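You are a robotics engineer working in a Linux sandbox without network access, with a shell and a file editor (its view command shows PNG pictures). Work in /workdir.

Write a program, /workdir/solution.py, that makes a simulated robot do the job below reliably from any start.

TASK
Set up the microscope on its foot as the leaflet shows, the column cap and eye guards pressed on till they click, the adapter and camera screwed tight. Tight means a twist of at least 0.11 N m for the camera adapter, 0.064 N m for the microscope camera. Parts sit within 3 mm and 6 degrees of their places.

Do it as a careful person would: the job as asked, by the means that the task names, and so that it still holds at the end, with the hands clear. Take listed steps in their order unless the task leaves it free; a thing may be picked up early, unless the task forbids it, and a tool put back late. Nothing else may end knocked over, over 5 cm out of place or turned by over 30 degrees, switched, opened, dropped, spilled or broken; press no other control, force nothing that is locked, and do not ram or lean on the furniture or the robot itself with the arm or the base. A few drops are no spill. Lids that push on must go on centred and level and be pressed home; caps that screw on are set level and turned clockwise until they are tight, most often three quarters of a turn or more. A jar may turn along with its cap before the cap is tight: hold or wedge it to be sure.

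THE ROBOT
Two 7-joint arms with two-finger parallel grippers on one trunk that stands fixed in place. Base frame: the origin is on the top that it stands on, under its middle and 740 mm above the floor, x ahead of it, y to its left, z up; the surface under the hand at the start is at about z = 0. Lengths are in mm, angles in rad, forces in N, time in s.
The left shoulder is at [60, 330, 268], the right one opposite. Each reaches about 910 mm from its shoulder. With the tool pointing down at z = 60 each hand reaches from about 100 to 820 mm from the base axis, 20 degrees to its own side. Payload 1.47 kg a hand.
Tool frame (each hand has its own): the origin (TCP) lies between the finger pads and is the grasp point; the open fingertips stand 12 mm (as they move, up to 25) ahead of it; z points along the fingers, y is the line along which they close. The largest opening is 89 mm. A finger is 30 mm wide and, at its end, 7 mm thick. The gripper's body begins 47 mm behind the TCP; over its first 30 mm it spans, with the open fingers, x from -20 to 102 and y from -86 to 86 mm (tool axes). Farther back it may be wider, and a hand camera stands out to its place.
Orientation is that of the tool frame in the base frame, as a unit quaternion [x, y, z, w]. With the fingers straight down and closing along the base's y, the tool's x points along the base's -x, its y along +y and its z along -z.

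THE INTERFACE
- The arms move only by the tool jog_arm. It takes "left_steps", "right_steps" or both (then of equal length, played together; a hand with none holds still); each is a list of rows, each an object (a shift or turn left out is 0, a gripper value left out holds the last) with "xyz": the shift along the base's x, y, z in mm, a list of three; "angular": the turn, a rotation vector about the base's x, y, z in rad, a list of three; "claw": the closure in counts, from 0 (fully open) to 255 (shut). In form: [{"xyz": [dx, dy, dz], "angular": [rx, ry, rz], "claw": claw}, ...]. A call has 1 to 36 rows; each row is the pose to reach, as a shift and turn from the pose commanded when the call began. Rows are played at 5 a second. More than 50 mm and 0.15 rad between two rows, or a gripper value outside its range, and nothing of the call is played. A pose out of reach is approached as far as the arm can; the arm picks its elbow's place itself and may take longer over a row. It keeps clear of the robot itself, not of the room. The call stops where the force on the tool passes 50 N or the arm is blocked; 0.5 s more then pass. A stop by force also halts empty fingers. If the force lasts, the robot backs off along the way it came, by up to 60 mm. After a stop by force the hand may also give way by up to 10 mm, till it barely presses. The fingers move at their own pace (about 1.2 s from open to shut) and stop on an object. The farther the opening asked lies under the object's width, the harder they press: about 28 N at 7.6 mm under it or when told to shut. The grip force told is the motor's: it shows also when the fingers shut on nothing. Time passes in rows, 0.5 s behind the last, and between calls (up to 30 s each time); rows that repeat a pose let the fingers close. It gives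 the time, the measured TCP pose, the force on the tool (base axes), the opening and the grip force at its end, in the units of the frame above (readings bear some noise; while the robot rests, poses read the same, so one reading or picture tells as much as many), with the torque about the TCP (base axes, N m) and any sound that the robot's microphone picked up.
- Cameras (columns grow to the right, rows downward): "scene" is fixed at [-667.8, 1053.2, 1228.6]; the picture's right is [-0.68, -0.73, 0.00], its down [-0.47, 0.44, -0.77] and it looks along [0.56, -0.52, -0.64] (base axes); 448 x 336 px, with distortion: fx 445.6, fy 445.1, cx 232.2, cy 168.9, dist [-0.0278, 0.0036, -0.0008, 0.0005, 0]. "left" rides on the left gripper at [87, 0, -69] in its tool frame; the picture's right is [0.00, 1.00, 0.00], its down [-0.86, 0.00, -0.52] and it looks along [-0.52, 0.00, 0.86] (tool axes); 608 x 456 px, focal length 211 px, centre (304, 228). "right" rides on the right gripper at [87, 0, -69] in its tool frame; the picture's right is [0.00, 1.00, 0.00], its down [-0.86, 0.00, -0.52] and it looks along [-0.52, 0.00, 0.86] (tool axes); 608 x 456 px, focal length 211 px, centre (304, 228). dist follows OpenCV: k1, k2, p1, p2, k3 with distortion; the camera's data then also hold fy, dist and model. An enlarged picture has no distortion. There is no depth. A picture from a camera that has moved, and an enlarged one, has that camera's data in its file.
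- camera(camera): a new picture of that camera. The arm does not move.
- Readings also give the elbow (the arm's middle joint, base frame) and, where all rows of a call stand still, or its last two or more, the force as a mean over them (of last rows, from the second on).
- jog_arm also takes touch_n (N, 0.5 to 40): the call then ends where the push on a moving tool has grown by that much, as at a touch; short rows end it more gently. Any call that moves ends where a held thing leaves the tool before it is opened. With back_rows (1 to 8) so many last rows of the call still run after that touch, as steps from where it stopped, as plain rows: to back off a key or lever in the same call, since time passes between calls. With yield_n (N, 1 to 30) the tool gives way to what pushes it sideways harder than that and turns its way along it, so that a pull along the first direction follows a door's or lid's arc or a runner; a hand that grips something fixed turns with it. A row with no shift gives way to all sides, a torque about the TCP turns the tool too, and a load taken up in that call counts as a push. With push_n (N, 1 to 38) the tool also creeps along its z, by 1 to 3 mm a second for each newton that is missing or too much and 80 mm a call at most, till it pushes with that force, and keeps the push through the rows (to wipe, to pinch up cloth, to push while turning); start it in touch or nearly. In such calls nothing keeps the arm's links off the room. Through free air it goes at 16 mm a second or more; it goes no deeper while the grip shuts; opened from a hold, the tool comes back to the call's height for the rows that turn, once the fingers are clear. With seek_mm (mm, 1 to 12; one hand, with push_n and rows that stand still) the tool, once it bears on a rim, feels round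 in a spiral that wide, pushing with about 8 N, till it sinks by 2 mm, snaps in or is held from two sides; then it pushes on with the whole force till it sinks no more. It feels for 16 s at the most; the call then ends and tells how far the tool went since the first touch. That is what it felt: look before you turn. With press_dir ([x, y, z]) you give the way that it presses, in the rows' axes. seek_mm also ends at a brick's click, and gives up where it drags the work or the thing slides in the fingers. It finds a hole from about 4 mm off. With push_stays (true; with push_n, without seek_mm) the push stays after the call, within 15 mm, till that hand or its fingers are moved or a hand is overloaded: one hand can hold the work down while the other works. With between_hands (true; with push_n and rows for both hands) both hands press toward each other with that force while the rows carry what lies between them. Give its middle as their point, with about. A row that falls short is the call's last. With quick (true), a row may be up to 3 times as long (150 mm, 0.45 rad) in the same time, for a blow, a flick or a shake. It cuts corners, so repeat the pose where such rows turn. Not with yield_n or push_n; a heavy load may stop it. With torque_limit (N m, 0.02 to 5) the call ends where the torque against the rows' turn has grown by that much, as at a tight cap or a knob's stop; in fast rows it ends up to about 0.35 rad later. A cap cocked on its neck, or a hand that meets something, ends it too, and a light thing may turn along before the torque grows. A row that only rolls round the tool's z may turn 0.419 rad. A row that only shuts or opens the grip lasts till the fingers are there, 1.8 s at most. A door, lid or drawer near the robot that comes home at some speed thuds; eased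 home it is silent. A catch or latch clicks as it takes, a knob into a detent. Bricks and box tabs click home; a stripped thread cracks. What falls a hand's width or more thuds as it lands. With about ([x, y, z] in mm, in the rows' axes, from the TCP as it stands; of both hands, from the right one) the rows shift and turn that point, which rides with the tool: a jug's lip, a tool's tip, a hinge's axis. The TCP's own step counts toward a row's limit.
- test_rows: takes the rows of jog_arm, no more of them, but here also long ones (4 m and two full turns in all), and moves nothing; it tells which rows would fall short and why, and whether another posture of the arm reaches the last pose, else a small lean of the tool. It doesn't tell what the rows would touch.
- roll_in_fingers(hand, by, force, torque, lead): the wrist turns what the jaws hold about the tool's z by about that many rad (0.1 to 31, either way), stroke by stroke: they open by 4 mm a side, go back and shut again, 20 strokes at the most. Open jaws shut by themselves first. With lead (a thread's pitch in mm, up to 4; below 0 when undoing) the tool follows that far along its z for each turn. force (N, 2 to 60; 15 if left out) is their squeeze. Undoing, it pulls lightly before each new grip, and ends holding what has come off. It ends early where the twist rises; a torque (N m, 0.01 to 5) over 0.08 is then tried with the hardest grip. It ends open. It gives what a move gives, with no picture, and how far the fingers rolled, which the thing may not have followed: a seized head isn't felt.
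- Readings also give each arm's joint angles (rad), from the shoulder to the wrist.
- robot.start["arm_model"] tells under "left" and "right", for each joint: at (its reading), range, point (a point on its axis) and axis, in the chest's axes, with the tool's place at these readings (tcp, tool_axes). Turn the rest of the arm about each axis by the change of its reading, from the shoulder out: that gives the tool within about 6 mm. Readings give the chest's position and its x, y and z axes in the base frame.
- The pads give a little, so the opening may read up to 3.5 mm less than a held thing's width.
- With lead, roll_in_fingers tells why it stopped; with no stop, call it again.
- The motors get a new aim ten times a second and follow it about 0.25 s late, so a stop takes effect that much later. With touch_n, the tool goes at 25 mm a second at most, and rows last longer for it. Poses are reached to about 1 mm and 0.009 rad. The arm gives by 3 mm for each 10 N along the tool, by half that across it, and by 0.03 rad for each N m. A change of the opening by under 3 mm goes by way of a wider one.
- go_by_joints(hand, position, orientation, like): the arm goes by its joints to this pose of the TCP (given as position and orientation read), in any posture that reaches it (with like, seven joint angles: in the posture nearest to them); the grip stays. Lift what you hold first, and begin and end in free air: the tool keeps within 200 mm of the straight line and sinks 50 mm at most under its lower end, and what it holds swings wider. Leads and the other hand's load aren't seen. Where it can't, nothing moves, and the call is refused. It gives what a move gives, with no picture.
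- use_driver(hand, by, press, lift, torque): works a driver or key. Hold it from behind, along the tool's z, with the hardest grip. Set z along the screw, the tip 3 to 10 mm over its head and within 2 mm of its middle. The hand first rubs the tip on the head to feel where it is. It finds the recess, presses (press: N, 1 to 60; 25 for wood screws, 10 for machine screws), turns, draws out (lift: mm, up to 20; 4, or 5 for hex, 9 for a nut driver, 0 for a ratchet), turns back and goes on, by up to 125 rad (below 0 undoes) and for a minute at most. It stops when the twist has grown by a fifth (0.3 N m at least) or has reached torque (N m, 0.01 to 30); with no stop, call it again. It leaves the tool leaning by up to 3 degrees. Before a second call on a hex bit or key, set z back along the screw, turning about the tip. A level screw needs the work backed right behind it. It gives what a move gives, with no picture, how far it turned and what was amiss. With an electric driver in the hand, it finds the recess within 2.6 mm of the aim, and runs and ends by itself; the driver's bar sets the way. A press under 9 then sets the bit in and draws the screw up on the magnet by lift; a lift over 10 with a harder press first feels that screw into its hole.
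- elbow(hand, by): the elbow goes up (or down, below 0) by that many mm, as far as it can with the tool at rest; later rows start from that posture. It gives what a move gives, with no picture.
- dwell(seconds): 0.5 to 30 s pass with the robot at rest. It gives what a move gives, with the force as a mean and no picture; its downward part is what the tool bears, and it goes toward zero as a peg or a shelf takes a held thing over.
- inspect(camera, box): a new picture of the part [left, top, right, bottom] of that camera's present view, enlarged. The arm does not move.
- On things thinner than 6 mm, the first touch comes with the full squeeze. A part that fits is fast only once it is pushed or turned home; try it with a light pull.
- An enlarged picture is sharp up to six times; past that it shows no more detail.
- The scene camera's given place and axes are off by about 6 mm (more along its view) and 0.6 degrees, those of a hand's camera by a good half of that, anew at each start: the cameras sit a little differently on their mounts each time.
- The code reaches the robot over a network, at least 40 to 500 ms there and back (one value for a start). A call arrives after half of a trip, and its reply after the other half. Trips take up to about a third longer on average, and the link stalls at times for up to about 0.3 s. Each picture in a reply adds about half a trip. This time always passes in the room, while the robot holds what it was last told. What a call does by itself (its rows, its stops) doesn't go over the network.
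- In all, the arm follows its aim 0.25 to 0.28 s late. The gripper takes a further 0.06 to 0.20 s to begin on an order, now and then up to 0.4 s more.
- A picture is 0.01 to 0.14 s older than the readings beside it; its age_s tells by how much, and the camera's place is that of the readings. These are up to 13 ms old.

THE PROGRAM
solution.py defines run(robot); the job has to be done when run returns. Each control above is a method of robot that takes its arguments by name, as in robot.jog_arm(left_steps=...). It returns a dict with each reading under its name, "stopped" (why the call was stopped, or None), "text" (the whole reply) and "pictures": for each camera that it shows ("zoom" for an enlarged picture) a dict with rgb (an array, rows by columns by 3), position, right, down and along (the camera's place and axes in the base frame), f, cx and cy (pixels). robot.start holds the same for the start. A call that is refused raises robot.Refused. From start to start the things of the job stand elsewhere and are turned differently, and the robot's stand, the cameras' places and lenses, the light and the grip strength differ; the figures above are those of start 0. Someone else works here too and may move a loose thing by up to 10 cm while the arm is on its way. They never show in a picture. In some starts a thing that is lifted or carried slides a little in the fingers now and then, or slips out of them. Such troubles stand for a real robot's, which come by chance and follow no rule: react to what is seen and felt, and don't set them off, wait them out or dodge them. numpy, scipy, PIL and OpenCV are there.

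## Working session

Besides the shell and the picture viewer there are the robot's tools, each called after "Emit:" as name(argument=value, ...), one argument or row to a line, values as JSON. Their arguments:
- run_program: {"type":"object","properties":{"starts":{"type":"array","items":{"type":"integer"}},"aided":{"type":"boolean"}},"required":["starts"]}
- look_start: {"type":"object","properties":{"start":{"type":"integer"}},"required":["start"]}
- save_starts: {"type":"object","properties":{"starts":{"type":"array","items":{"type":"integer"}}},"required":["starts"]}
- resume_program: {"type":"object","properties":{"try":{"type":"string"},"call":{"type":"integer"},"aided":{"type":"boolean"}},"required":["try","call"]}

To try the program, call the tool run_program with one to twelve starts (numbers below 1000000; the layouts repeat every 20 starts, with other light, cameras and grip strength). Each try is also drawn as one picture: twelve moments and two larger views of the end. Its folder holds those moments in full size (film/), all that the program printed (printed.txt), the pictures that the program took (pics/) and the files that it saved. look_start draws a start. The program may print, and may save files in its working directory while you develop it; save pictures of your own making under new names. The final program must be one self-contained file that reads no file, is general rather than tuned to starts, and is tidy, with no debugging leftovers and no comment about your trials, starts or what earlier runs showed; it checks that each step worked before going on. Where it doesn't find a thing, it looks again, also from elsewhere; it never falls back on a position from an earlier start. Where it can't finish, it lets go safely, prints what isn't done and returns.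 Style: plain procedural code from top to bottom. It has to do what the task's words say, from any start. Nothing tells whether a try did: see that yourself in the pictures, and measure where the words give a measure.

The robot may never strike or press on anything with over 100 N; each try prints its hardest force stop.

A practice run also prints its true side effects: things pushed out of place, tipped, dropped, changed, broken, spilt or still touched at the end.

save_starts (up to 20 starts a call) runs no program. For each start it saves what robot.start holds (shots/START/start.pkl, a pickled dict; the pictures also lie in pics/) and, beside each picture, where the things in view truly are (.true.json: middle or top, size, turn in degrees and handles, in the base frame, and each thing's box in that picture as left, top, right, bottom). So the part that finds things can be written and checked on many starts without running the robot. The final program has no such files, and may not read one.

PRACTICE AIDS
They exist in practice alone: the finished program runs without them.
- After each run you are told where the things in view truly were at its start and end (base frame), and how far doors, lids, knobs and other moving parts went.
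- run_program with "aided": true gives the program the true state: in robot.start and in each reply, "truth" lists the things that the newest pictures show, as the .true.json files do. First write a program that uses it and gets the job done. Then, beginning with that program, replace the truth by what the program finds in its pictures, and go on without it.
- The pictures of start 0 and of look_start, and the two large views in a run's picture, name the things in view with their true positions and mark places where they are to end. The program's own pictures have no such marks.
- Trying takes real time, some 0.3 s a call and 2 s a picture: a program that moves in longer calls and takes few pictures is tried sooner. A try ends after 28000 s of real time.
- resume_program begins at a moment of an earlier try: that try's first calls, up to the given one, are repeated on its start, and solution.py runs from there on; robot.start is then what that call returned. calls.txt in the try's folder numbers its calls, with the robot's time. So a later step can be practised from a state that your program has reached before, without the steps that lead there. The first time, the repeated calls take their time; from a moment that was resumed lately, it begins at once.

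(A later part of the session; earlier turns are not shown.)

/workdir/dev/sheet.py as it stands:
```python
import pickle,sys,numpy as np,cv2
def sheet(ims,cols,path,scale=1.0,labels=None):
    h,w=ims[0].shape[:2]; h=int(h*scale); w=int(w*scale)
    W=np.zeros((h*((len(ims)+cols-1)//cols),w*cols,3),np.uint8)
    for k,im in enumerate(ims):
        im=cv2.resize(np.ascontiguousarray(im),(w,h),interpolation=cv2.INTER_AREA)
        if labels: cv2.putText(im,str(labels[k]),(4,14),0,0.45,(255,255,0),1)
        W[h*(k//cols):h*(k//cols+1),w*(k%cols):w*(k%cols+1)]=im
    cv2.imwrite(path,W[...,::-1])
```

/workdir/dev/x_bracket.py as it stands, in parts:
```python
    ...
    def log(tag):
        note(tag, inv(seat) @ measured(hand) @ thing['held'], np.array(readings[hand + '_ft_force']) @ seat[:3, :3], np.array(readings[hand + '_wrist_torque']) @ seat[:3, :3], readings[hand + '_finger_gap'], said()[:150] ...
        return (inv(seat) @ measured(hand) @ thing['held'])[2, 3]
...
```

```bash
cd /workdir; ls runs | sed 's/_start/ /' | awk '{a[$1]=a[$1]" "$2} END{for(k in a) print k":"a[k]}' | sort; grep -H "left the tool" runs/*/log.txt | grep -v travel | cut -c1-150; echo; grep -H MISSED runs/01[6-9]*/log.txt runs/02*/log.txt | cut -c1-150
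```

```text
002: 0
003: 0
004: 0
005: 0
006: 0
007: 0
008: 0
009: 0
010: 1 2 5
011: 20 22 23 24 25 28 31 33 35 36
012: 4
013: 0 17 18 7
014: 7
015: 10 13 14 17 18 4
016: 18
017: 18
018: 40 41 42 43 44 45 46 47 48 49 50 51
019: 40 41 42 43 44 45 46 47 48 49 50 51
020: 45
021: 52 53 54 55 56 57 58 59 60 61 62 63
runs/015_start18/log.txt:366 t822 turn 12.59 [-5.34, 31.66, 5.35] [-0.92, 0.98, 0.4] [0.08, 0.0, -0.0] 0.0 stopped in row 6 (right hand): the held thi
runs/019_start40/log.txt:73 t198 LOST [356.7, 246.6, 79.9][-90.0, 0.2, -0.1] 0.1 stopped in row 10 (left hand): the held thing left the tool; the comm
runs/019_start44/log.txt:61 t195 LOST [348.5, -136.5, 66.4][-93.5, 0.4, -0.4] 0.1 stopped in row 1 (left hand): the held thing left the tool; the comm
runs/019_start51/log.txt:302 t622 LOST [389.0, -690.3, 76.3][6.5, -1.2, -1.0] 0.0 stopped in row 3 (right hand): the held thing left the tool; the com
runs/021_start53/log.txt:311 t706 LOST [281.2, -159.6, 283.3][179.1, -1.5, 10.3] 0.2 heard: thud | stopped in row 17 (left hand): the held thing left 
runs/021_start53/log.txt:462 t1076 LOST [82.0, -122.6, 32.0][167.9, -0.0, 0.0] 0.0 stopped in row 1 (right hand): the held thing left the tool; the co
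runs/021_start54/log.txt:104 t254 LOST [312.7, 19.2, 80.9][-90.8, 0.5, 0.1] 0.0 stopped in row 6 (left hand): the held thing left the tool; the comman
runs/021_start54/log.txt:211 t599 LOST [464.7, -300.7, 177.8][-82.3, 0.1, 0.0] 0.1 stopped in row 7 (right hand): the held thing left the tool; the co
runs/021_start55/log.txt:109 t304 LOST [487.1, -168.2, 76.9][-45.9, -0.5, 0.3] 0.1 stopped in row 7 (right hand): the held thing left the tool; the co
runs/021_start62/log.txt:76 t194 LOST [301.9, -92.2, 67.9][-75.0, -0.3, -0.1] 0.1 stopped in row 8 (left hand): the held thing left the tool; the comm
runs/021_start62/log.txt:410 t1036 LOST [374.9, -322.4, 309.6][-14.9, -2.8, 19.8] 0.0 stopped in row 2 (right hand): the held thing left the tool; the

runs/019_start42/log.txt:65 t194 MISSED clamp None [0.93, -0.21, -0.17] 0.0
runs/019_start49/log.txt:77 t251 MISSED clamp None [0.73, -1.68, 80.03] 68.0
runs/019_start49/log.txt:106 t348 MISSED clamp None [1.31, -0.99, 79.03] 68.1
runs/019_start50/log.txt:55 t176 MISSED clamp None [-0.0, 0.67, -0.76] 0.0
runs/021_start52/log.txt:182 t509 MISSED lamp None [0.16, 0.64, 30.25] 6.4
runs/021_start53/log.txt:350 t800 MISSED eyepiece None [1.69, -0.23, 29.54] 0.0
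runs/021_start53/log.txt:505 t1180 MISSED guard None [0.54, 0.5, 0.02] 0.1
runs/021_start59/log.txt:351 t855 MISSED cap None [2.35, -2.34, 4.58] 9.0
runs/021_start60/log.txt:63 t170 MISSED clamp stopped in row 17 (left hand): the force on the tool changed by as much as was asked; the commanded pose
```

```bash
cd /workdir; cat dev/rec.py dev/pics.py dev/data.py; python dev/pics.py 021_start54 108 114 120; grep -c . runs/021_start*/log.txt; tail -qn1 runs/021_start*/log.txt
```

```text
import pickle,cv2,numpy as np
def load(path):
    out=[]; f=open(path+'/calls.pkl','rb')
    while True:
        try: n,k,r=pickle.load(f)
        except EOFError: break
        if isinstance(r,dict) and r.get('pictures'):
            for p in r['pictures'].values(): p['rgb']=cv2.imdecode(p['rgb'],1)
        out.append((n,k,r))
    return out
import sys; sys.path.insert(0,'/workdir/dev')
from rec import load
import numpy as np,cv2,functools
ims=[]; L=functools.cache(load)
for a in sys.argv[1:]:
    if not a.isdigit(): run='/workdir/runs/'+a; continue
    p=list(L(run)[int(a)][2]['pictures'].values())[0]; im=cv2.resize(p['rgb'],(608,456)); im=np.uint8(255*(im/255.)**0.7)[...,::-1].copy()
    cv2.putText(im,run[-2:]+':'+a,(5,20),0,0.7,(0,255,255),2); ims.append(im)
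n=3 if len(ims)>4 or len(ims)==3 else min(2,len(ims))
while len(ims)%n: ims.append(0*ims[0])
cv2.imwrite('/workdir/v/a.png',np.vstack([np.hstack(ims[i:i+n]) for i in range(0,len(ims),n)]))
import sys,glob,pickle; sys.path.insert(0,'/workdir/dev')
from rec import load
from sheet import sheet
for f in sorted(glob.glob('/workdir/src/*.py')): exec(compile(open(f).read(),f,'exec'))
NAMES={'microscope foot':'foot','board clamp':'clamp','practice board':'board','spot lamp':'lamp','microscope column':'column','spacer sleeve':'sleeve','focus bracket':'bracket','column cap':'cap','zoom body':'zoom','prism head':'head','microscope eyepiece':'eyepiece','eye guard':'guard','camera adapter':'adapter','microscope camera':'camera'}
OFF={'lamp':(-7.5,0),'bracket':(0,53.7),'head':(0,4.9)}
def true_things(C):
    d={}
    for n,k,r in C:
        if isinstance(r,dict):
            for t in r.get('truth',[]):
                if t['name'] in NAMES:
                    kind=NAMES[t['name']]; c=t['centre']
                    if not any(kk==kind and np.hypot(cc[0]-c[0],cc[1]-c[1])<5 for kk,cc in d):
                        d[kind,tuple(c)]=frame(c[0],c[1],12 if kind=='board' else 0,t['yaw'])@frame(*OFF.get(kind,(0,0)))
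    return [(k[0],T) for k,T in d.items()]
def survey_data(path):
    C=load(path); rd=dict(C[0][2]); pics=[]
    for n,k,r in C[1:]:
        if n in('camera','inspect'):
            pics.append((k['camera'],list(r['pictures'].values())[0],dict(rd)))
        elif isinstance(r,dict): rd.update(r)
    return C[0][2],pics,true_things(C)
runs/021_start52/log.txt:295
runs/021_start53/log.txt:404
runs/021_start54/log.txt:253
runs/021_start55/log.txt:80
runs/021_start56/log.txt:108
runs/021_start57/log.txt:317
runs/021_start58/log.txt:455
runs/021_start59/log.txt:212
runs/021_start60/log.txt:327
runs/021_start61/log.txt:311
runs/021_start62/log.txt:359
runs/021_start63/log.txt:326
613 t1780 END real 3599 cpu 778 rss 221
672 t1589 END real 3485 cpu 458 rss 213
602 t1598 END real 3554 cpu 824 rss 222
148 t431 END real 1578 cpu 264 rss 215
205 t587 END real 1974 cpu 323 rss 220
540 t1424 END real 3025 cpu 325 rss 215
740 t1858 END real 3723 cpu 440 rss 219
372 t926 END real 2493 cpu 402 rss 212
521 t1303 END real 3045 cpu 345 rss 212
615 t1729 END real 3833 cpu 868 rss 216
615 t1532 END real 3562 cpu 514 rss 218
520 t1272 END real 3209 cpu 430 rss 220
```

View /workdir/v/a.png

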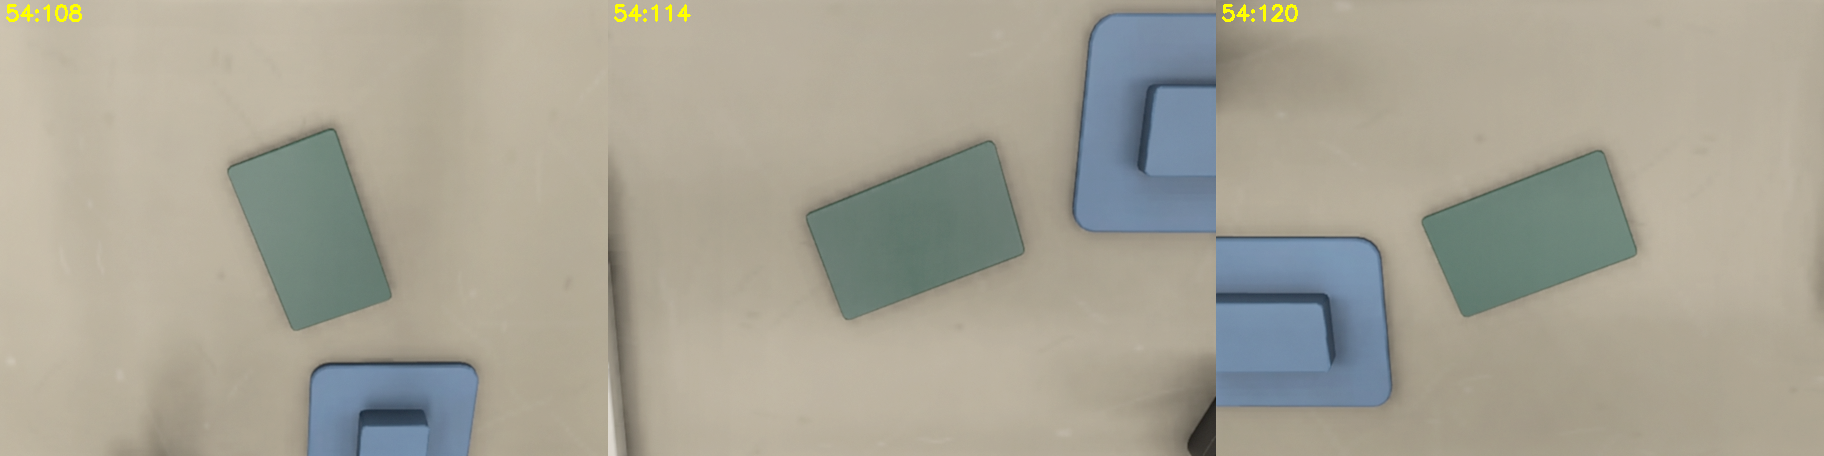

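```bash
cd /workdir; cat > dev/st1.py <<'E'
import re,glob,collections,numpy as np,sys
d=collections.defaultdict(list)
for f in sum([glob.glob('/workdir/runs/%s*/log.txt'%p) for p in sys.argv[1:]],[]):
    for l in open(f):
        m=re.match(r'\d+ t\d+ +(seen|held|measured|seated) (\w+) \[.*?\]\[.*?\] ([\d.]+)',l)
        if m: d[m[1],m[2]].append(float(m[3]))
for k in sorted(d):
    v=np.sort(d[k]); print(k,len(v),v[:6].tolist(),'med',np.median(v))
E
python dev/st1.py 021; grep -A7 "LOST" runs/021_start53/log.txt runs/021_start62/log.txt | grep -v UNREACH | cut -c18-230 | head -44
```

```text
('held', 'adapter') 8 [0.76, 0.83, 0.85, 0.87, 0.88, 0.89] med 0.875
('held', 'board') 13 [0.53, 0.78, 0.82, 0.84, 0.85, 0.87] med 0.87
('held', 'bracket') 7 [0.66, 0.66, 0.67, 0.68, 0.68, 0.7] med 0.68
('held', 'camera') 6 [0.74, 0.79, 0.8, 0.83, 0.84, 0.87] med 0.815
('held', 'cap') 7 [0.89, 0.89, 0.89, 0.9, 0.9, 0.91] med 0.9
('held', 'clamp') 41 [0.4, 0.5, 0.53, 0.54, 0.76, 0.79] med 0.82
('held', 'column') 9 [0.73, 0.75, 0.8, 0.81, 0.81, 0.83] med 0.81
('held', 'eyepiece') 13 [0.85, 0.86, 0.86, 0.87, 0.87, 0.89] med 0.89
('held', 'guard') 16 [0.83, 0.83, 0.83, 0.84, 0.85, 0.86] med 0.87
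('held', 'head') 7 [0.79, 0.83, 0.84, 0.86, 0.9, 0.9] med 0.86
('held', 'lamp') 35 [0.39, 0.41, 0.41, 0.46, 0.48, 0.58] med 0.84
('held', 'sleeve') 9 [0.84, 0.84, 0.86, 0.86, 0.87, 0.87] med 0.87
('held', 'zoom') 6 [0.75, 0.76, 0.78, 0.79, 0.8, 0.81] med 0.785
('measured', 'adapter') 12 [0.62, 0.75, 0.75, 0.81, 0.83, 0.83] med 0.83
('measured', 'bracket') 24 [0.7, 0.72, 0.75, 0.76, 0.76, 0.76] med 0.78
('measured', 'clamp') 21 [0.77, 0.78, 0.79, 0.79, 0.8, 0.8] med 0.82
('measured', 'column') 55 [0.0, 0.0, 0.0, 0.0, 0.0, 0.0] med 0.85
('measured', 'eyepiece') 24 [0.67, 0.68, 0.75, 0.77, 0.77, 0.79] med 0.83
('measured', 'foot') 162 [0.0, 0.0, 0.0, 0.0, 0.0, 0.0] med 0.81
('measured', 'head') 72 [0.8, 0.81, 0.81, 0.82, 0.83, 0.83] med 0.88
('measured', 'zoom') 48 [0.0, 0.0, 0.0, 0.0, 0.0, 0.0] med 0.8
('seated', 'adapter') 6 [0.85, 0.85, 0.88, 0.88, 0.89, 0.89] med 0.88
('seated', 'board') 11 [0.87, 0.87, 0.87, 0.88, 0.89, 0.91] med 0.91
('seated', 'bracket') 7 [0.66, 0.67, 0.69, 0.71, 0.72, 0.73] med 0.71
('seated', 'camera') 6 [0.91, 0.93, 0.93, 0.93, 0.94, 0.94] med 0.93
('seated', 'cap') 6 [0.88, 0.9, 0.93, 0.93, 0.94, 0.94] med 0.93
('seated', 'clamp') 12 [0.81, 0.81, 0.82, 0.82, 0.82, 0.83] med 0.83
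('seated', 'column') 8 [0.77, 0.85, 0.86, 0.87, 0.87, 0.88] med 0.87
('seated', 'eyepiece') 12 [0.84, 0.86, 0.87, 0.88, 0.88, 0.88] med 0.88
('seated', 'guard') 12 [0.83, 0.86, 0.86, 0.88, 0.89, 0.89] med 0.9
('seated', 'head') 6 [0.84, 0.86, 0.88, 0.91, 0.91, 0.91] med 0.895
('seated', 'lamp') 20 [0.83, 0.85, 0.85, 0.85, 0.86, 0.86] med 0.875
('seated', 'sleeve') 8 [0.9, 0.91, 0.93, 0.94, 0.94, 0.95] med 0.94
('seated', 'zoom') 6 [0.76, 0.77, 0.79, 0.79, 0.81, 0.81] med 0.79
('seen', 'adapter') 8 [0.76, 0.77, 0.78, 0.81, 0.81, 0.81] med 0.81
('seen', 'board') 16 [0.01, 0.07, 0.7, 0.78, 0.81, 0.83] med 0.865
('seen', 'bracket') 7 [0.66, 0.68, 0.69, 0.69, 0.7, 0.71] med 0.69
('seen', 'camera') 6 [0.85, 0.86, 0.88, 0.88, 0.89, 0.92] med 0.88
('seen', 'cap') 10 [0.45, 0.52, 0.64, 0.86, 0.89, 0.9] med 0.895
('seen', 'clamp') 26 [0.08, 0.65, 0.7, 0.72, 0.72, 0.72] med 0.765
('seen', 'column') 11 [0.08, 0.18, 0.68, 0.7, 0.7, 0.72] med 0.72
('seen', 'eyepiece') 15 [0.82, 0.82, 0.84, 0.84, 0.85, 0.85] med 0.85
('seen', 'guard') 20 [0.0, 0.91, 0.93, 0.93, 0.93, 0.93] med 0.94
('seen', 'head') 9 [0.16, 0.78, 0.89, 0.89, 0.89, 0.89] med 0.89
('seen', 'lamp') 38 [0.67, 0.69, 0.73, 0.74, 0.77, 0.78] med 0.83
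('seen', 'sleeve') 11 [0.14, 0.19, 0.86, 0.87, 0.89, 0.9] med 0.9
('seen', 'zoom') 6 [0.82, 0.82, 0.85, 0.85, 0.86, 0.88] med 0.85
log.txt:311 t706 LOST [281.2, -159.6, 283.3][179.1, -1.5, 10.3] 0.2 heard: thud | stopped in row 17 (left hand): the held thing left the tool; the commanded pose is now the measured one
log.txt-315 t709 recognise eyepiece (([207.1, -342.9, 14.8][160.5, -11.3, 90.0] 0.88) ([228.2, -282.7, 14.8][-19.4, -11.2, 90.0] 0.48))
log.txt-315 t709 PLAN eyepiece 0.16 left [0.0, 0.0, 47.4][120.0, 0.0, -180.0] None
log.txt-318 t719 travel left [172.7, -102.7, 122.4][-85.0, -0.0, 180.0] True None [-0.86, 2.04, -1.53] [0.82, 0.08, 0.5, 2.29, -0.05, 0.78, -0.13]
log.txt-319 t719 seen eyepiece [172.1, -102.3, 0.0][154.1, 0.0, -0.0] 0.82 (0.69 0.89)
log.txt-322 t726 gripped [1.01, 0.14, 0.17] 30.2 27.9 [0.4, -0.3, -0.8]
log.txt-325 t737 travel left [268.7, 66.4, 293.2][39.0, -30.7, 159.6] True None [0.63, 1.4, 1.82] [0.25, -1.06, 0.78, 2.62, 0.21, 0.97, 1.36]
log.txt-327 t737   held eyepiece [1.0, 0.2, -1.1][0.6, -0.3, -0.0] 0.92

log.txt:462 t1076 LOST [82.0, -122.6, 32.0][167.9, -0.0, 0.0] 0.0 stopped in row 1 (right hand): the held thing left the tool; the commanded pose is now the measured one
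log.txt-466 t1080 recognise guard (([81.7, -123.9, 11.7][166.7, -3.6, 81.6] 0.66) ([82.0, -122.7, 0.0][-0.5, 0.0, -0.0] 0.94))
log.txt-466 t1080 PLAN guard 2.66 left [-0.0, -5.6, 28.9][-90.0, 15.0, 180.0] (guard [580.0, 140.0, 0.0][150.0, 0.0, 0.0])
log.txt-467 t1091 elbow right [-1.28, 0.57, 2.7, 2.83, -0.22, 1.1, 0.28] [114.4, -435.4, 541.9]
log.txt-473 t1109 travel left [86.9, -125.5, 103.9][-30.5, 15.0, 180.0] True None [-0.26, -4.77, -0.52] [0.69, 0.34, 0.78, 2.09, -0.03, 0.96, 0.94]
log.txt-475 t1110 seen guard [82.2, -123.0, 0.0][59.7, 0.0, 0.0] 0.94 (0.3 0.11)
log.txt-478 t1117 gripped [0.31, -0.6, -0.22] 34.6 27.6 [-0.4, -0.7, 0.8]
log.txt-480 t1120 elbow left [0.87, 0.39, 0.59, 2.13, -0.02, 0.85, 0.92] [135.3, 192.9, 521.0]

log.txt:76 t194 LOST [301.9, -92.2, 67.9][-75.0, -0.3, -0.1] 0.1 stopped in row 8 (left hand): the held thing left the tool; the commanded pose is now the measured one
log.txt-80 t197 recognise clamp (([330.7, -70.8, 0.0][84.9, -0.0, -0.0] 0.76) ([327.7, -101.3, 40.0][-146.2, 89.9, 90.2] 0.19) ([323.7, -84.5, 27.0][-62.3, -0.0, -90.0] 0.17) ([323.9, -96.1, 40.0][-59.9, 77.1, -14
log.txt-80 t197 PLAN clamp 0.4 left [-0.0, 0.0, 26.3][-0.0, 0.0, 180.0] None
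log.txt-83 t216 travel left [330.7, -70.8, 101.3][-95.1, 0.0, -180.0] True None [0.6, -0.68, -0.59] [0.48, 0.26, 0.52, 2.15, -0.18, 0.77, -0.56]
log.txt-84 t216 seen clamp [330.7, -71.4, 0.0][-95.0, 0.0, 0.0] 0.72 (0.6 0.09)
log.txt-86 t223 gripped [0.52, 1.11, 1.0] 54.2 27.4 [-0.1, -0.7, 2.6]
log.txt-88 t229 travel left [179.3, -143.9, 59.3][15.4, -0.1, 179.9] True None [2.07, 0.19, 0.43] [0.99, 0.34, 0.34, 2.16, -0.18, 0.67, 1.72]
log.txt-90 t230   held clamp [-0.2, -0.6, -0.5][-0.0, -0.3, 0.0] 0.83

log.txt:410 t1036 LOST [374.9, -322.4, 309.6][-14.9, -2.8, 19.8] 0.0 stopped in row 2 (right hand): the held thing left the tool; the commanded pose is now the measured one
log.txt-416 t1052 travel right [384.9, -305.1, 215.0][-120.0, 0.0, -180.0] True None [1.35, -0.89, 2.9] [-0.95, -0.77, 0.86, 2.48, 0.58, 1.28, 1.65]
log.txt-419 t1058 elbow right [-0.34, -0.53, 0.37, 2.54, 0.21, 1.1, 1.98] [-31.6, -276.4, 547.2]
log.txt-422 t1065 travel right [364.9, -339.7, 215.0][60.0, 0.0, 180.0] True None [0.95, -1.15, 0.2] [0.25, -0.58, -0.26, 2.59, -0.15, 1.12, -0.95]
log.txt-427 t1078 travel right [332.5, -402.7, 215.0][-120.0, 0.0, -180.0] True None [-0.7, -0.72, 0.4] [-0.52, -0.68, 0.23, 2.65, 0.16, 1.16, 1.68]
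log.txt-430 t1079 recognise guard (([449.7, -601.6, 17.2][36.6, -11.3, 90.0] 0.53) ([463.1, -616.6, -0.0][0.2, 0.0, 0.0] 0.91) ([468.6, -616.2, 17.1][146.1, -11.2, 90.0] 0.42) ([463.1, -616.6, -0.0][-0.6, -0.0, 0.
log.txt-430 t1079 PLAN guard 0.95 right [0.0, 0.0, 27.1][-45.0, 0.0, 180.0] None
log.txt-433 t1089 travel right [463.1, -616.6, 102.1][-146.2, -0.0, 180.0] True None [0.82, 0.05, -1.17] [-0.74, 0.26, 0.12, 2.12, -0.04, 0.77, 1.96]
```

```bash
cd /workdir; cat dev/cal2.py dev/inv2.py; ls dev; ls shots | wc -l
```

```text
from inv import *
def note(*a): pass
def ms(): return [np.round(np.r_[(inv(MOUNT)@mounts[h])[:3,3],np.degrees(turn_of(inv(MOUNT)@mounts[h]))],1).tolist() for h in HANDS]
def prepare(d):
    global look_at, look
    import rec
    C=rec.load(d); V,tr=replay_views(d); S=V[:8]; things.clear(); built.clear()
    n=int([l for l in open(d+'/log.txt') if 'calibrated' in l][0].split()[0]); near=V[8:sum(c[0]=='inspect' for c in C[:n+1])]
    for h in HANDS:
        mounts[h]=MOUNT; learn_table_tint(h,[v for v in S if v['hand']==h])
    find_table(S); sp=spot(S,'foot',np.eye(4),room['table'])
    foot={'kind':'foot','pose':fit_resting(S,'foot',sp[0][1],7)[0],'on':None}; things[:]=[foot]; built[:]=[foot]; rough=foot['pose']
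    q={h:[v for v in near if v['hand']==h] for h in HANDS}
    G=calibrate.__globals__; G['look_at']=lambda r,hs,p,e:bool(q[hs[0]]); G['look']=lambda r,h,b:q[h].pop(0); G['note']=note
    t=time.time(); calibrate(None,foot,S)
    return S,near,V,tr,rough,time.time()-t
if __name__=='__main__':
  for d in sys.argv[1:]:
    S,near,V,tr,rough,t=prepare(d); T=[U for k,U in tr if k=='foot'][0]; p=things[0]['pose']
    print(d[-2:],'rough',np.round(apart(rough,T),1),'fine',np.round(apart(p,T),1),ms(),'%.2f %.0fs'%(fit_resting(near+S,'foot',p,1)[1],t),flush=True)
from inv import *
def prepare(d):
    V,tr=replay_views(d); S=V[:8]; things.clear(); built.clear()
    import rec; C=rec.load(d); nv=[k for n,k,r in C if n=='inspect']
    for h in HANDS:
        mounts[h]=MOUNT; learn_table_tint(h,[v for v in S if v['hand']==h])
    find_table(S); R=room['table']
    sp=spot(S,'foot',np.eye(4),R); pose,s=fit_resting(S,'foot',sp[0][1],7,calibrate=True)
    near=V[8:14]
    pose=max(turned(pose,2),key=lambda p:fit_resting(near,'foot',p,7)[1])
    pose,s=fit_resting(near,'foot',pose,7,calibrate=True)
    pose,s=fit_resting(near+S,'foot',pose,3,calibrate=True)
    things[:]=[{'kind':'foot','pose':pose,'on':None}]
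    return S,tr,R
if __name__=='__main__':
  for d in sys.argv[1:]:
    t=time.time(); S,tr,R=prepare(d)
    take_stock(S,0.58,[0]); print('   2nd',[k for k in SHAPES if wanted(k)]); take_stock(S,0.42,[0,-20,20,-40,40]); o=[]
    for th in things:
        kind,T=th['kind'],th['pose']
        e=[(0,0)]*(kind=='camera')+[(norm(carry(T,middle(kind))-carry(U,middle(kind))),apart(T,U)[1]) for k,U in tr if k==kind]
        dist,ang=min(e) if e else (99,0); sy=360/SYMMETRY[kind]; ang=min(ang%sy,sy-ang%sy)
        o.append(kind[:3]+'%.2f'%fit_resting(S,kind,T,2)[1]+('' if dist<5 and ang<8 else '!(%d,%d;%d,%d)'%(*T[:2,3],dist,ang)))
    p,s=hunt_resting(S[0],things[1])
    print(d[-2:],R,'%.0fs %dMB'%(time.time()-t,rss()),'MISSING',[k for k in SHAPES if wanted(k)],' '.join(o),flush=True)
base0.py
c1.py
c2.py
c3.py
c4.py
c5.py
c6.py
c7.py
c8.py
cal.py
cal2.py
calib.py
cams0.pkl
data.py
e1.py
e2.py
e3.py
e3b.py
e4.py
e5.py
e6.py
ed.py
geo.py
grid.py
hook.py
inv.py
inv2.py
inv3.py
k1.py
layouts.pkl
mk.sh
models0.py
oldik.py
ov.py
pics.py
rc.py
rec.py
replay_old.py
rp_015_start14.pkl
rp_015_start18.pkl
s1.py
s2.py
s3.py
s4.py
s5.py
s6.py
sheet.py
src_v1
src_v2
st1.py
state_18_268.pkl
t_reach.py
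t_survey.py
x_bracket.py
x_guard.py
20
```

```bash
cd /workdir; cat > dev/st2.py <<'E'
import re,glob,sys
for f in sorted(sum([glob.glob('/workdir/runs/%s*/log.txt'%p) for p in sys.argv[1:]],[])):
    L=open(f).read().split('\n'); o=[]; cur=None
    for l in L:
        w=l.split()
        if len(w)<3: continue
        if w[2] in('STEP','END'):
            if cur: o.append('%s%d%s'%(cur[0][:3],int(w[0])-cur[1],''.join(cur[2])))
            cur=(w[4],int(w[0]),[]) 
        elif cur:
            k={'LOST':'L','MISSED':'M','untangled':'U','set':'r','REFUSED':'X','HANDOVER':'H'}.get(w[2])
            if k: cur[2].append(k)
    print(f.split('/')[-2][-3:].strip('t'),' '.join(o))
E
python dev/st2.py 021; awk '/STEP 3/{p=1} /STEP 4/{p=0} p' runs/021_start61/log.txt | grep -v "UNREACH\|elbow" | cut -c1-170 | head -40
```

```text
52 cla19 boa32r lam18 lam112rrMr col18 sle354
53 cla18 boa33r lam21 lam24 col39 sle21 bra22 cap20 zoo20 hea24 eye32L eye77Mr gua37 gua90LUrM ada67 cam68
54 cla33 boa507LULr
55 cla18 boa23 lam40L lam8
56 cla21 boa23 lam29 lam22 col45
57 cla18 boa20 lam27 lam28 col18 sle23 bra25 cap39r zoo21 hea18 eye18 eye19 gua21 gua43r ada62 cam73
58 cla213rUrrU boa26 lam23 lam24 col21 sle25 bra18 cap18 zoo30UU hea24 eye20 eye26 gua24 gua27 ada90r cam69
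59 cla18 boa19 lam20 lam110rrrr col29 sle20 bra30 cap63M
60 cla37M boa19 lam19 lam18 col22 sle28 bra19 cap21 zoo18 hea46r eye19 eye18 gua18 gua40r ada60 cam61
61 cla77rr boa18L lam94rr lam204
62 cla35L boa20 lam97rrr lam22 col18 sle20 bra19 cap19 zoo20 hea22 eye21 eye23 gua50L gua34r ada64 cam68
63 cla38r boa17 lam16 lam22 col21 sle17 bra21 cap20 zoo20 hea32 eye20 eye33 gua18 gua22 ada78r cam68
317 t985 STEP 3 lamp 23:07:37 cpu 608 rss 216
317 t985 PLAN lamp 2.89 left [4.9, -0.0, 38.1][-0.0, 30.0, 180.0] None
323 t1002 PLAN lamp 5.01 left [4.9, -0.0, 38.1][180.0, -30.0, 180.0] None
327 t1019 travel left [139.5, 444.6, 113.1][-170.3, -30.0, 180.0] True None [-1.63, -3.66, 0.03] [-1.27, -0.83, 0.75, 2.95, 0.22, 1.33, 2.38]
329 t1020 seen lamp [129.9, 452.1, 6.2][11.5, -0.2, -1.3] 0.88 (11.48 2.18)
329 t1020 PLAN lamp 4.65 left [4.9, -0.0, 38.1][180.0, -30.0, 180.0] None
333 t1035 travel left [134.4, 453.9, 119.3][-169.2, -29.8, -178.5] True None [1.17, 1.19, 1.03] [-0.83, -0.63, 0.16, 2.91, -0.15, 1.32, 2.68]
334 t1035 seen lamp [130.5, 452.3, 6.2][11.4, -0.2, -1.3] 0.86 (0.68 0.12)
337 t1044 gripped [0.53, 0.47, -0.07] 31.6 27.7 [-0.5, -1.3, 0.2]
340 t1052 travel left [360.0, 106.4, 81.6][83.1, -30.0, 179.8] True None [-1.18, -0.28, 2.13] [-0.0, 0.28, 0.89, 2.26, -0.63, 1.19, 2.74]
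342 t1053   held lamp [9.0, 0.7, -1.5][0.3, -15.4, -0.0] 0.41
345 t1065 travel left [131.7, 140.2, 73.0][14.8, -29.9, -179.6] True None [1.63, 0.19, -0.01] [1.16, -0.64, 0.64, 3.08, -0.17, 0.8, 2.05]
347 t1066   held lamp [8.5, 0.8, -1.4][0.7, -12.5, 0.1] 0.39
348 t1070 set down lamp [135.7, 141.7, 8.5][-164.9, -0.1, -0.0] stopped in row 8 (left hand): the force on the tool changed by as much as was asked; the commanded pose no
354 t1090 travel left [385.3, 56.6, 215.0][-150.0, 0.0, -180.0] True None [-0.87, -1.2, 0.3] [2.34, -0.96, -1.26, 2.15, -0.9, 1.47, -1.22]
356 t1091   measured foot [0.5, -5.9, 3.3][-0.4, -1.1, -0.1] 0.8
356 t1091 PLAN lamp 4.39 left [-3.3, 0.0, 36.6][180.0, 15.0, 180.0] None
366 t1122 travel left [140.1, 142.7, 111.6][15.0, 15.0, 180.0] True None [-0.42, 3.59, -2.65] [0.74, -0.8, 0.21, 3.02, 0.45, 1.06, 0.89]
368 t1123 seen lamp [141.7, 138.5, 2.0][-165.5, 0.5, -1.1] 0.87 (6.15 1.32)
368 t1123 PLAN lamp 4.31 left [-3.3, 0.0, 36.6][180.0, 15.0, 180.0] None
371 t1133 travel left [144.7, 138.6, 113.7][14.8, 14.5, -178.9] True None [0.39, -1.48, 1.61] [0.73, -0.74, 0.24, 2.97, 0.44, 1.06, 0.91]
372 t1133 seen lamp [141.7, 138.2, 2.0][-165.5, 0.5, -1.1] 0.85 (0.28 0.01)
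375 t1141 gripped [0.52, -0.2, -0.09] 31.6 27.6 [-0.3, 0.3, 0.4]
377 t1147 travel left [355.4, 116.6, 82.1][82.6, 16.2, 179.3] True None [-1.28, 0.08, 0.52] [0.36, -0.14, 0.19, 2.7, 0.6, 0.51, 1.48]
379 t1148   held lamp [-6.3, 0.4, 5.8][-0.6, 13.2, -0.1] 0.46
381 t1156 travel left [133.0, 119.5, 71.6][-75.0, 15.3, 179.8] True None [0.62, 0.41, 0.84] [0.93, -0.37, 0.34, 2.86, 0.14, 0.9, -0.18]
383 t1157   held lamp [-0.3, 0.2, 0.1][0.1, -1.3, -0.0] 0.41
384 t1161 set down lamp [132.9, 122.5, 2.3][105.1, 0.1, -0.2] stopped in row 12 (left hand): the force on the tool changed by as much as was asked; the commanded pose now
388 t1173 travel left [379.3, 56.8, 215.0][-150.0, 0.0, -180.0] True None [-0.33, -0.52, -1.4] [0.9, -0.15, -0.18, 2.24, -0.03, 1.05, -1.88]
390 t1174   measured foot [0.2, 0.1, 0.2][-0.1, -0.1, -0.0] 0.8
390 t1174 PLAN lamp 3.08 right [-3.3, 0.0, 36.6][180.0, 15.0, 180.0] None
397 t1202 travel right [132.7, 119.9, 111.6][-75.0, 15.0, 180.0] True None [0.69, 1.62, 0.75] [-0.26, -0.76, 1.55, 2.37, 1.23, 0.94, 1.83]
398 t1202 seen lamp [131.4, 128.7, 0.0][105.3, 0.0, 0.0] 0.87 (5.7 0.35)
400 t1209 gripped [-0.2, 0.13, -0.15] 31.7 27.4 [0.0, -0.2, 0.3]
404 t1220 travel right [355.6, 115.9, 82.1][82.7, 15.9, 179.5] True None [0.1, -0.41, -1.19] [-1.57, -0.69, 2.46, 1.65, 0.3, 1.19, -0.62]
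406 t1221   held lamp [-0.3, 0.0, -0.8][-0.3, 1.4, 0.0] 0.81
406 t1221   measured foot [-1.4, 5.5, -2.8][0.4, 0.7, -0.3] 0.78
407 t1224 aligned [-0.52, -0.15, 16.45] [-0.76, -0.4, -0.29] [0.01, -0.01, 0.02] 31.7 
408 t1227 touch [0.11, -0.39, 1.05] [0.4, 0.86, 0.5] [-0.0, 0.02, 0.01] 31.7 stopped in row 9 (right hand): the force on the tool changed by as much as was asked; the com
408 t1227 RELEASE [360.2, 112.4, 19.5][-96.9, -0.4, -0.0] 31.7 stopped in row 9 (right hand): the force on the tool changed by as much as was asked; the commanded pose no
```

```bash
cd /workdir; for s in 58 61; do grep calibrated runs/021_start$s/log.txt; awk '/STEP 1 /{p=1} /STEP 2/{p=0} p' runs/021_start$s/log.txt | grep -v "UNREACH\|elbow" | cut -c1-150 | head -42; done
```

```text
62 t142 calibrated [375.2, 8.5, -0.1][-90.9, -0.0, 0.0] 0.67 ([-1.6, -3.1, -0.8][-0.3, 0.1, -0.3] [-1.7, -0.6, -4.7][0.1, -0.2, -0.1])
62 t142 STEP 1 clamp 22:35:03 cpu 157 rss 216
62 t142 PLAN clamp 0.57 right [-0.0, 0.0, 26.3][180.0, 0.0, 180.0] None
66 t198 travel right [527.9, 147.6, 101.3][12.0, 0.0, -180.0] True None [2.68, 4.75, -3.59] [0.68, 0.86, 0.2, 1.16, -0.17, 1.14, 0.67]
68 t200 seen clamp [529.7, 146.0, -1.9][-168.1, -0.6, 0.1] 0.83 (3.07 0.63)
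71 t210 gripped [-0.51, 0.39, -0.55] 54.0 23.6 [-0.1, -0.2, 0.3]
73 t217 travel right [360.2, 8.3, 57.7][88.8, -0.0, -180.0] True None [0.71, 0.11, 0.73] [0.38, 0.26, 0.46, 2.3, -0.19, 0.62, -0.57]
75 t218   held clamp [0.5, -0.2, -1.7][0.1, 0.5, 0.0] 0.84
75 t218   measured foot [0.0, 0.2, 0.6][0.3, -0.0, -0.0] 0.82
77 t223 aligned [0.09, 0.0, 5.26] [0.31, -1.2, -0.7] [-0.03, -0.0, 0.03] 54.0 
78 t225 touch [0.3, -0.65, 1.86] [1.31, -0.49, -0.4] [-0.09, 0.02, 0.02] 54.0 stopped in row 5 (right hand): the force on the tool changed by as much 
79 t227 push [-0.47, -0.53, 1.96] [3.13, -2.57, 7.5] [-0.18, 0.03, 0.12] 54.0 
79 t227 seek [-0.47, -0.53, 1.96] [3.13, -2.57, 7.5] [-0.18, 0.03, 0.12] 54.0 
80 t227   held clamp [0.3, 0.1, -0.4][0.1, 0.2, 0.2] 0.76
83 t231   held clamp [-0.3, -0.0, 0.3][-0.1, -0.2, -0.0] 0.83
83 t231   measured foot [-0.0, -0.2, -0.1][-0.1, 0.2, -0.0] 0.84
87 t238 aligned [0.31, 0.57, 5.38] [0.0, 0.1, -1.7] [0.01, 0.0, 0.01] 54.0 
88 t240 touch [-0.94, -0.08, 1.79] [-0.61, 1.19, -1.2] [-0.02, 0.04, -0.0] 54.0 stopped in row 5 (right hand): the force on the tool changed by as muc
89 t242 push [-1.01, 0.02, 1.59] [2.39, -0.47, 5.01] [-0.22, -0.02, 0.01] 54.0 
89 t242 seek [-1.01, 0.02, 1.59] [2.39, -0.47, 5.01] [-0.22, -0.02, 0.01] 54.0 
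90 t242   held clamp [0.3, 0.0, -0.3][0.1, 0.2, -0.1] 0.82
93 t246   held clamp [-0.3, -0.0, 0.3][-0.1, -0.2, -0.0] 0.84
93 t246   measured foot [0.2, -0.1, -0.0][0.0, 0.1, -0.0] 0.83
96 t252 aligned [-0.5, 0.24, 5.2] [-0.18, -1.0, -2.7] [0.02, 0.03, 0.0] 54.0 
97 t253 touch [-0.92, 1.06, 1.99] [-0.1, 0.1, 0.7] [-0.02, -0.01, -0.02] 54.0 stopped in row 5 (right hand): the force on the tool changed by as much 
98 t256 push [-0.89, 1.09, 1.99] [2.49, -1.17, 5.41] [-0.04, -0.03, -0.03] 54.0 
98 t256 seek [-0.89, 1.09, 1.99] [2.49, -1.17, 5.41] [-0.04, -0.03, -0.03] 54.0 
99 t256   held clamp [0.4, 0.0, -0.3][0.0, 0.2, -0.0] 0.79
102 t266 travel right [141.3, 120.5, 58.7][-165.1, 0.7, 179.9] True None [0.23, -0.59, -0.08] [0.58, 0.34, 0.81, 2.28, -0.43, 0.65, -1.7]
104 t267   held clamp [-0.4, -0.1, 0.4][-0.0, -0.3, -0.2] 0.83
105 t272 set down clamp [137.4, 121.2, -0.5][15.0, 0.0, -0.1] stopped in row 12 (right hand): the force on the tool changed by as much as was asked; t
112 t289 untangled right [239.4, -620.5, 400.2][-90.2, 0.2, -179.9] [-1.0, -0.43, -0.01, 1.96, -0.0, 1.61, 0.56]
115 t298 travel right [365.1, 25.6, 215.0][-60.0, 0.0, 180.0] True None [2.1, -2.07, 4.2] [-0.26, 0.02, 1.12, 2.06, -0.02, 1.08, 1.92]
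117 t299   measured foot [-0.0, 0.2, -0.8][-0.2, -0.4, -0.3] 0.86
117 t299 PLAN clamp 1.33 left [0.0, 0.0, 26.3][-0.0, 0.0, 180.0] None
121 t310 PLAN clamp 2.04 left [-0.0, 0.0, 26.3][180.0, 0.0, 180.0] None
125 t323 travel left [140.0, 120.0, 101.3][15.0, 0.0, 180.0] True None [-1.0, 0.1, -1.09] [0.51, -0.97, 0.85, 2.99, 0.78, 1.07, 0.91]
126 t323 seen clamp [135.6, 120.0, -5.6][-165.1, 0.1, 0.2] 0.8 (7.14 0.24)
126 t323 PLAN clamp 1.99 left [-0.0, 0.0, 26.3][180.0, 0.0, 180.0] None
135 t343 PLAN clamp 2.84 left [-0.0, 0.0, 26.3][180.0, 0.0, 180.0] None
139 t357 travel left [135.5, 120.1, 95.7][14.9, -0.1, 179.8] True None [0.35, 2.1, 0.43] [0.65, -0.88, 0.72, 3.02, 0.66, 0.97, 1.01]
140 t357 seen clamp [135.5, 120.4, -5.6][-165.1, 0.1, 0.2] 0.82 (0.39 0.01)
144 t368 gripped [0.78, -0.67, 1.63] 53.9 23.7 [2.0, 1.7, 6.1]
58 t147 calibrated [367.8, 46.4, 0.1][-97.1, -0.0, -0.0] 0.6 ([4.4, -3.3, -2.3][-0.1, -1.1, -0.8] [-1.2, -0.8, -0.2][-0.5, 0.0, 0.2])
222 t736 STEP 1 clamp 23:02:21 cpu 535 rss 216
222 t736 PLAN clamp 1.89 left [1.7, 0.0, 29.7][-0.0, 15.0, 180.0] None
227 t752 PLAN clamp 3.02 left [-1.7, 0.0, 29.7][180.0, 15.0, 180.0] None
231 t767 travel left [195.4, 208.6, 104.7][-39.7, 15.0, -180.0] True None [0.24, -0.71, 0.48] [0.2, -0.73, 0.57, 2.92, 0.38, 1.18, -0.3]
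232 t767 seen clamp [197.7, 202.7, 0.1][140.2, -0.0, 0.0] 0.72 (7.85 0.15)
232 t767 PLAN clamp 2.82 left [-1.7, 0.0, 29.7][180.0, 15.0, 180.0] None
235 t778 travel left [199.0, 201.6, 104.7][-39.8, 15.0, 180.0] True None [-1.09, 0.66, 1.16] [0.2, -0.71, 0.59, 2.91, 0.38, 1.16, -0.28]
236 t778 seen clamp [197.4, 202.9, 0.1][140.2, -0.0, 0.0] 0.7 (0.34 0.02)
238 t785 gripped [0.06, 0.33, -0.25] 53.7 28.0 [-1.2, 0.0, 0.0]
241 t793 travel left [353.1, 49.8, 61.5][82.9, 14.6, 180.0] True None [0.04, 1.38, 2.49] [-0.26, 0.06, 0.96, 2.59, 0.42, 0.4, 1.77]
243 t794   held clamp [0.5, 1.2, -2.3][0.1, -0.2, -0.3] 0.5
246 t804 travel left [130.4, 138.6, 64.4][-75.0, 14.6, 180.0] True None [0.49, 0.55, -0.14] [0.5, -0.56, 0.84, 2.92, 0.48, 0.96, -0.45]
248 t805   held clamp [-0.4, 1.6, -1.1][-0.1, -0.7, -0.0] 0.53
249 t810 set down clamp [128.3, 139.4, -0.2][105.0, -0.1, 0.1] stopped in row 12 (left hand): the force on the tool changed by as much as was asked; t
254 t823 travel left [385.1, 56.5, 215.0][-150.0, 0.0, -180.0] True None [1.6, 0.54, -0.3] [0.72, -0.13, -0.03, 2.22, -0.0, 1.05, -1.92]
256 t824   measured foot [0.5, -5.6, 3.5][-0.2, -0.9, 0.7] 0.87
256 t824 PLAN clamp 2.92 left [5.0, -0.0, 26.7][-0.0, 15.0, 180.0] (clamp [350.0, 220.0, 0.0][-45.0, 0.0, 0.0])
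259 t838 travel left [131.3, 135.2, 101.7][-75.0, 15.0, 180.0] True None [0.8, -0.26, 0.31] [0.75, -0.57, 0.52, 2.86, 0.27, 1.08, -0.31]
260 t838 seen clamp [123.3, 138.2, 0.0][-75.5, 0.0, 0.0] 0.73 (6.89 0.48)
260 t838 PLAN clamp 2.92 left [5.0, -0.0, 26.7][-0.0, 15.0, 180.0] (clamp [350.0, 220.0, 0.0][-45.0, 0.0, 0.0])
263 t847 travel left [124.6, 133.4, 101.7][-75.5, 15.0, -180.0] True None [-0.1, -0.16, -0.11] [0.77, -0.58, 0.53, 2.87, 0.29, 1.08, -0.3]
264 t847 seen clamp [123.4, 138.3, 0.0][-75.5, 0.0, 0.0] 0.73 (0.12 0.03)
267 t856 gripped [0.75, -0.36, 0.28] 54.0 27.4 [0.4, 0.0, 0.1]
269 t861 travel left [353.9, 216.1, 62.0][-44.8, 14.8, -180.0] True None [0.67, 0.92, -0.17] [0.2, -0.02, 0.22, 2.57, -0.12, 0.83, -0.27]
271 t862   held clamp [-1.4, 1.4, -0.4][-0.5, -1.0, 0.0] 0.54
272 t867 set down clamp [350.6, 218.5, -0.3][-45.1, -0.0, -0.0] stopped in row 12 (left hand): the force on the tool changed by as much as was asked; 
274 t870 PLAN clamp 0.53 right [-0.0, -0.0, 26.3][180.0, 0.0, 180.0] None
281 t891 travel right [350.0, 220.0, 101.3][-45.0, 0.0, 180.0] True None [0.7, 3.3, 0.51] [0.5, 0.83, 0.82, 1.47, -0.64, 1.12, 2.22]
283 t892 seen clamp [346.9, 222.4, -0.0][135.0, 0.0, -0.0] 0.76 (3.96 0.03)
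285 t901 gripped [0.45, 0.1, 0.32] 54.1 26.9 [-0.2, 0.9, 2.3]
289 t911 travel right [346.9, 49.2, 62.0][82.7, 1.3, 178.9] True None [-0.9, 0.87, 0.14] [0.07, 0.44, 0.88, 2.18, -0.55, 0.75, -0.12]
291 t912   held clamp [-0.1, -0.0, -0.2][-0.0, 0.0, 0.0] 0.8
291 t912   measured foot [-0.8, 5.3, -2.6][0.5, 0.9, -0.4] 0.82
295 t918 aligned [0.89, -0.01, 5.22] [-0.02, -0.71, -1.7] [0.01, 0.01, 0.01] 54.1 
296 t920 touch [-0.52, 0.0, -0.68] [0.0, 0.0, 0.0] [-0.04, -0.0, 0.01] 54.1 stopped in row 6 (right hand): the force on the tool changed by as much as
296 t920 RELEASE [352.8, 49.1, 18.3][-96.8, 0.1, 0.3] 54.1 stopped in row 6 (right hand): the force on the tool changed by as much as was asked; the c
299 t923   measured foot [0.2, 0.5, -0.7][-0.1, 0.1, 0.3] 0.76
299 t923   seated clamp [-0.8, -0.0, -0.0][0.1, 0.6, -0.3] 0.82
```

```bash
cd /workdir; cat dev/inv.py; grep -h calibrated runs/019*/log.txt runs/021*/log.txt | cut -c1-170
```

```text
from data import *
import time,resource
def replay_views(d):
    C=load(d); rd=dict(C[0][2]); V=[]
    for n,k,r in C[1:]:
        if n=='inspect' and isinstance(r,dict):
            h=k['camera']; readings.update(rd); V.append(view_of(h,r['pictures']['zoom'],rd[h+'_position'],rd[h+'_finger_gap']))
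        elif isinstance(r,dict): rd.update(r)
    return V,true_things(C)
def rss(): return resource.getrusage(resource.RUSAGE_SELF).ru_maxrss//1024
if __name__=='__main__':
    V,tr=replay_views(sys.argv[1]); print(len(V),rss()); S=V[:8]
    def T(name,f):
        t=time.time(); c=time.process_time(); r=f(); print(name,'%.1f real %.1f cpu'%(time.time()-t,time.process_time()-c),rss(),'MB',flush=True); return r
    for h in HANDS:
        mounts[h]=MOUNT; T('tint',lambda:learn_table_tint(h,[v for v in S if v['hand']==h]))
    T('table',lambda:find_table(S)); R=room['table']
    sp=T('spot foot',lambda:spot(S,'foot',np.eye(4),R)); pose,s=T('fit',lambda:fit_resting(S,'foot',sp[0][1],7,calibrate=True))
    things[:]=[{'kind':'foot','pose':pose,'on':None}]
    T('clutter',lambda:map_clutter(S))
    pose,s=T('cal',lambda:fit_resting(V[8:],'foot',pose,7,calibrate=True))
    import cProfile,pstats
    pr=cProfile.Profile(); pr.enable()
    T('stock',lambda:take_stock(S,list(GRIPS),R)); pr.disable()
    pstats.Stats(pr).sort_stats('cumtime').print_stats(18)
48 t116 calibrated [369.9, 149.8, 0.0][-89.9, -0.0, -0.0] 0.74 ([-0.5, 1.1, -0.0][-0.2, -0.4, -0.1] [1.6, -2.6, -4.9][0.1, -0.2, 0.1])
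48 t122 calibrated [367.2, 46.3, 0.0][-97.2, -0.0, -0.0] 0.79 ([-3.7, 0.5, 0.4][0.2, 0.3, 0.1] [0.5, -0.4, 4.4][-0.1, 0.0, -0.1])
58 t149 calibrated [176.1, -129.2, 0.0][15.4, 0.0, 0.0] 0.77 ([1.4, 2.3, -8.9][-0.2, -0.0, 0.1] [-0.0, 0.0, -4.1][0.1, -0.1, 0.2])
48 t138 calibrated [297.0, 193.7, -0.0][-87.8, 0.0, -0.0] 0.8 ([2.5, 2.6, -1.1][0.3, -0.2, -0.1] [2.2, -2.4, -6.4][0.2, 0.2, -0.1])
50 t132 calibrated [367.7, -137.8, -0.0][-93.2, -0.0, -0.0] 0.77 ([2.0, 1.8, 1.5][-0.2, 0.2, 0.4] [0.1, -1.7, 0.7][-0.1, -0.0, -0.6])
50 t122 calibrated [401.2, -344.7, 0.0][-91.5, -0.0, -0.0] 0.76 ([5.5, 0.6, -3.0][0.5, 0.0, 0.2] [-0.8, -2.4, -4.5][0.0, 0.1, -0.1])
50 t132 calibrated [349.2, -97.7, -0.0][-88.8, -0.0, -0.0] 0.79 ([1.9, 1.9, -4.9][-0.1, 0.2, 0.0] [2.9, -0.8, 10.8][0.2, 0.2, 0.2])
49 t121 calibrated [373.3, -38.2, -0.0][-89.7, -0.0, -0.0] 0.79 ([1.0, -1.2, -3.0][-0.2, -0.3, 0.3] [1.4, -0.1, -3.9][-0.4, -0.1, 0.2])
48 t114 calibrated [380.1, -237.5, 0.0][-78.4, -0.0, -0.0] 0.63 ([25.0, -3.2, 6.1][-1.9, -3.7, -0.4] [-3.2, -0.2, -9.0][-0.2, -0.2, 0.2])
49 t123 calibrated [392.2, 19.9, 0.0][-89.1, 0.0, -0.0] 0.78 ([1.2, 0.8, -2.8][0.0, 0.2, 0.1] [-1.5, -3.8, 1.1][0.4, 0.3, -0.3])
49 t128 calibrated [292.6, 66.8, 0.0][-88.4, -0.0, -0.0] 0.75 ([-0.2, -2.2, -3.2][0.1, -0.3, -0.3] [-0.9, -1.5, -0.6][0.3, -0.2, -0.0])
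49 t116 calibrated [263.2, -259.4, 0.0][94.4, -0.0, -0.0] 0.8 ([0.2, 4.3, 8.0][0.1, -0.1, 0.2] [0.6, -2.7, 2.8][-0.2, 0.1, -0.1])
60 t158 calibrated [387.4, -45.2, 0.0][17.1, 0.0, -0.0] 0.72 ([-1.2, 1.9, -4.1][0.2, -0.2, 0.1] [-0.3, -4.1, -6.9][-0.3, 0.2, 0.0])
59 t132 calibrated [359.4, 103.4, -0.0][-87.2, 0.0, -0.0] 0.78 ([1.1, 0.6, -0.3][-0.1, 0.0, -0.3] [1.6, -2.0, 5.0][0.1, 0.1, 0.1])
62 t142 calibrated [374.8, -137.3, -0.1][-91.8, -0.0, -0.0] 0.73 ([-0.3, 0.6, -4.6][-0.2, -0.4, -0.1] [-3.1, -0.1, -2.0][-0.1, 0.0, -0.4])
59 t135 calibrated [370.3, -250.2, -0.0][-90.0, -0.0, -0.0] 0.73 ([0.8, -7.2, 6.7][-0.2, -0.1, -0.6] [-2.9, 2.4, -4.4][0.1, 0.3, -0.2])
65 t158 calibrated [290.5, -291.9, 0.1][96.8, 0.0, -0.0] 0.72 ([-0.6, 1.6, -0.5][0.2, 0.4, 0.3] [-0.2, -1.8, 2.7][-0.2, -0.1, -0.1])
67 t172 calibrated [367.4, 87.1, -0.0][-89.5, 0.0, -0.0] 0.76 ([-0.2, -1.7, 5.5][0.2, 0.3, 0.0] [0.9, 2.3, 4.3][-0.0, 0.0, -0.4])
62 t142 calibrated [375.2, 8.5, -0.1][-90.9, -0.0, 0.0] 0.67 ([-1.6, -3.1, -0.8][-0.3, 0.1, -0.3] [-1.7, -0.6, -4.7][0.1, -0.2, -0.1])
57 t120 calibrated [424.9, 5.3, 0.0][-169.6, 0.0, 0.0] 0.73 ([-1.9, -2.4, -4.0][0.1, -0.0, -0.1] [4.3, 2.0, -1.8][0.6, 0.2, -0.2])
58 t131 calibrated [369.8, 150.1, 0.0][-89.9, -0.0, -0.0] 0.77 ([-2.6, -0.9, -3.9][0.2, 0.1, 0.0] [1.1, 0.9, -9.1][0.0, -0.0, -0.4])
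58 t147 calibrated [367.8, 46.4, 0.1][-97.1, -0.0, -0.0] 0.6 ([4.4, -3.3, -2.3][-0.1, -1.1, -0.8] [-1.2, -0.8, -0.2][-0.5, 0.0, 0.2])
63 t143 calibrated [176.5, -129.2, -0.0][15.4, 0.0, -0.0] 0.72 ([3.0, -0.6, 3.8][-0.0, 0.1, 0.1] [0.7, -0.7, 1.1][-0.2, -0.1, -0.2])
57 t124 calibrated [297.3, 193.6, -0.1][-87.7, 0.0, -0.0] 0.78 ([0.3, 1.4, -1.9][0.2, -0.2, -0.0] [-2.3, 1.6, 0.7][0.5, -0.0, -0.5])
```

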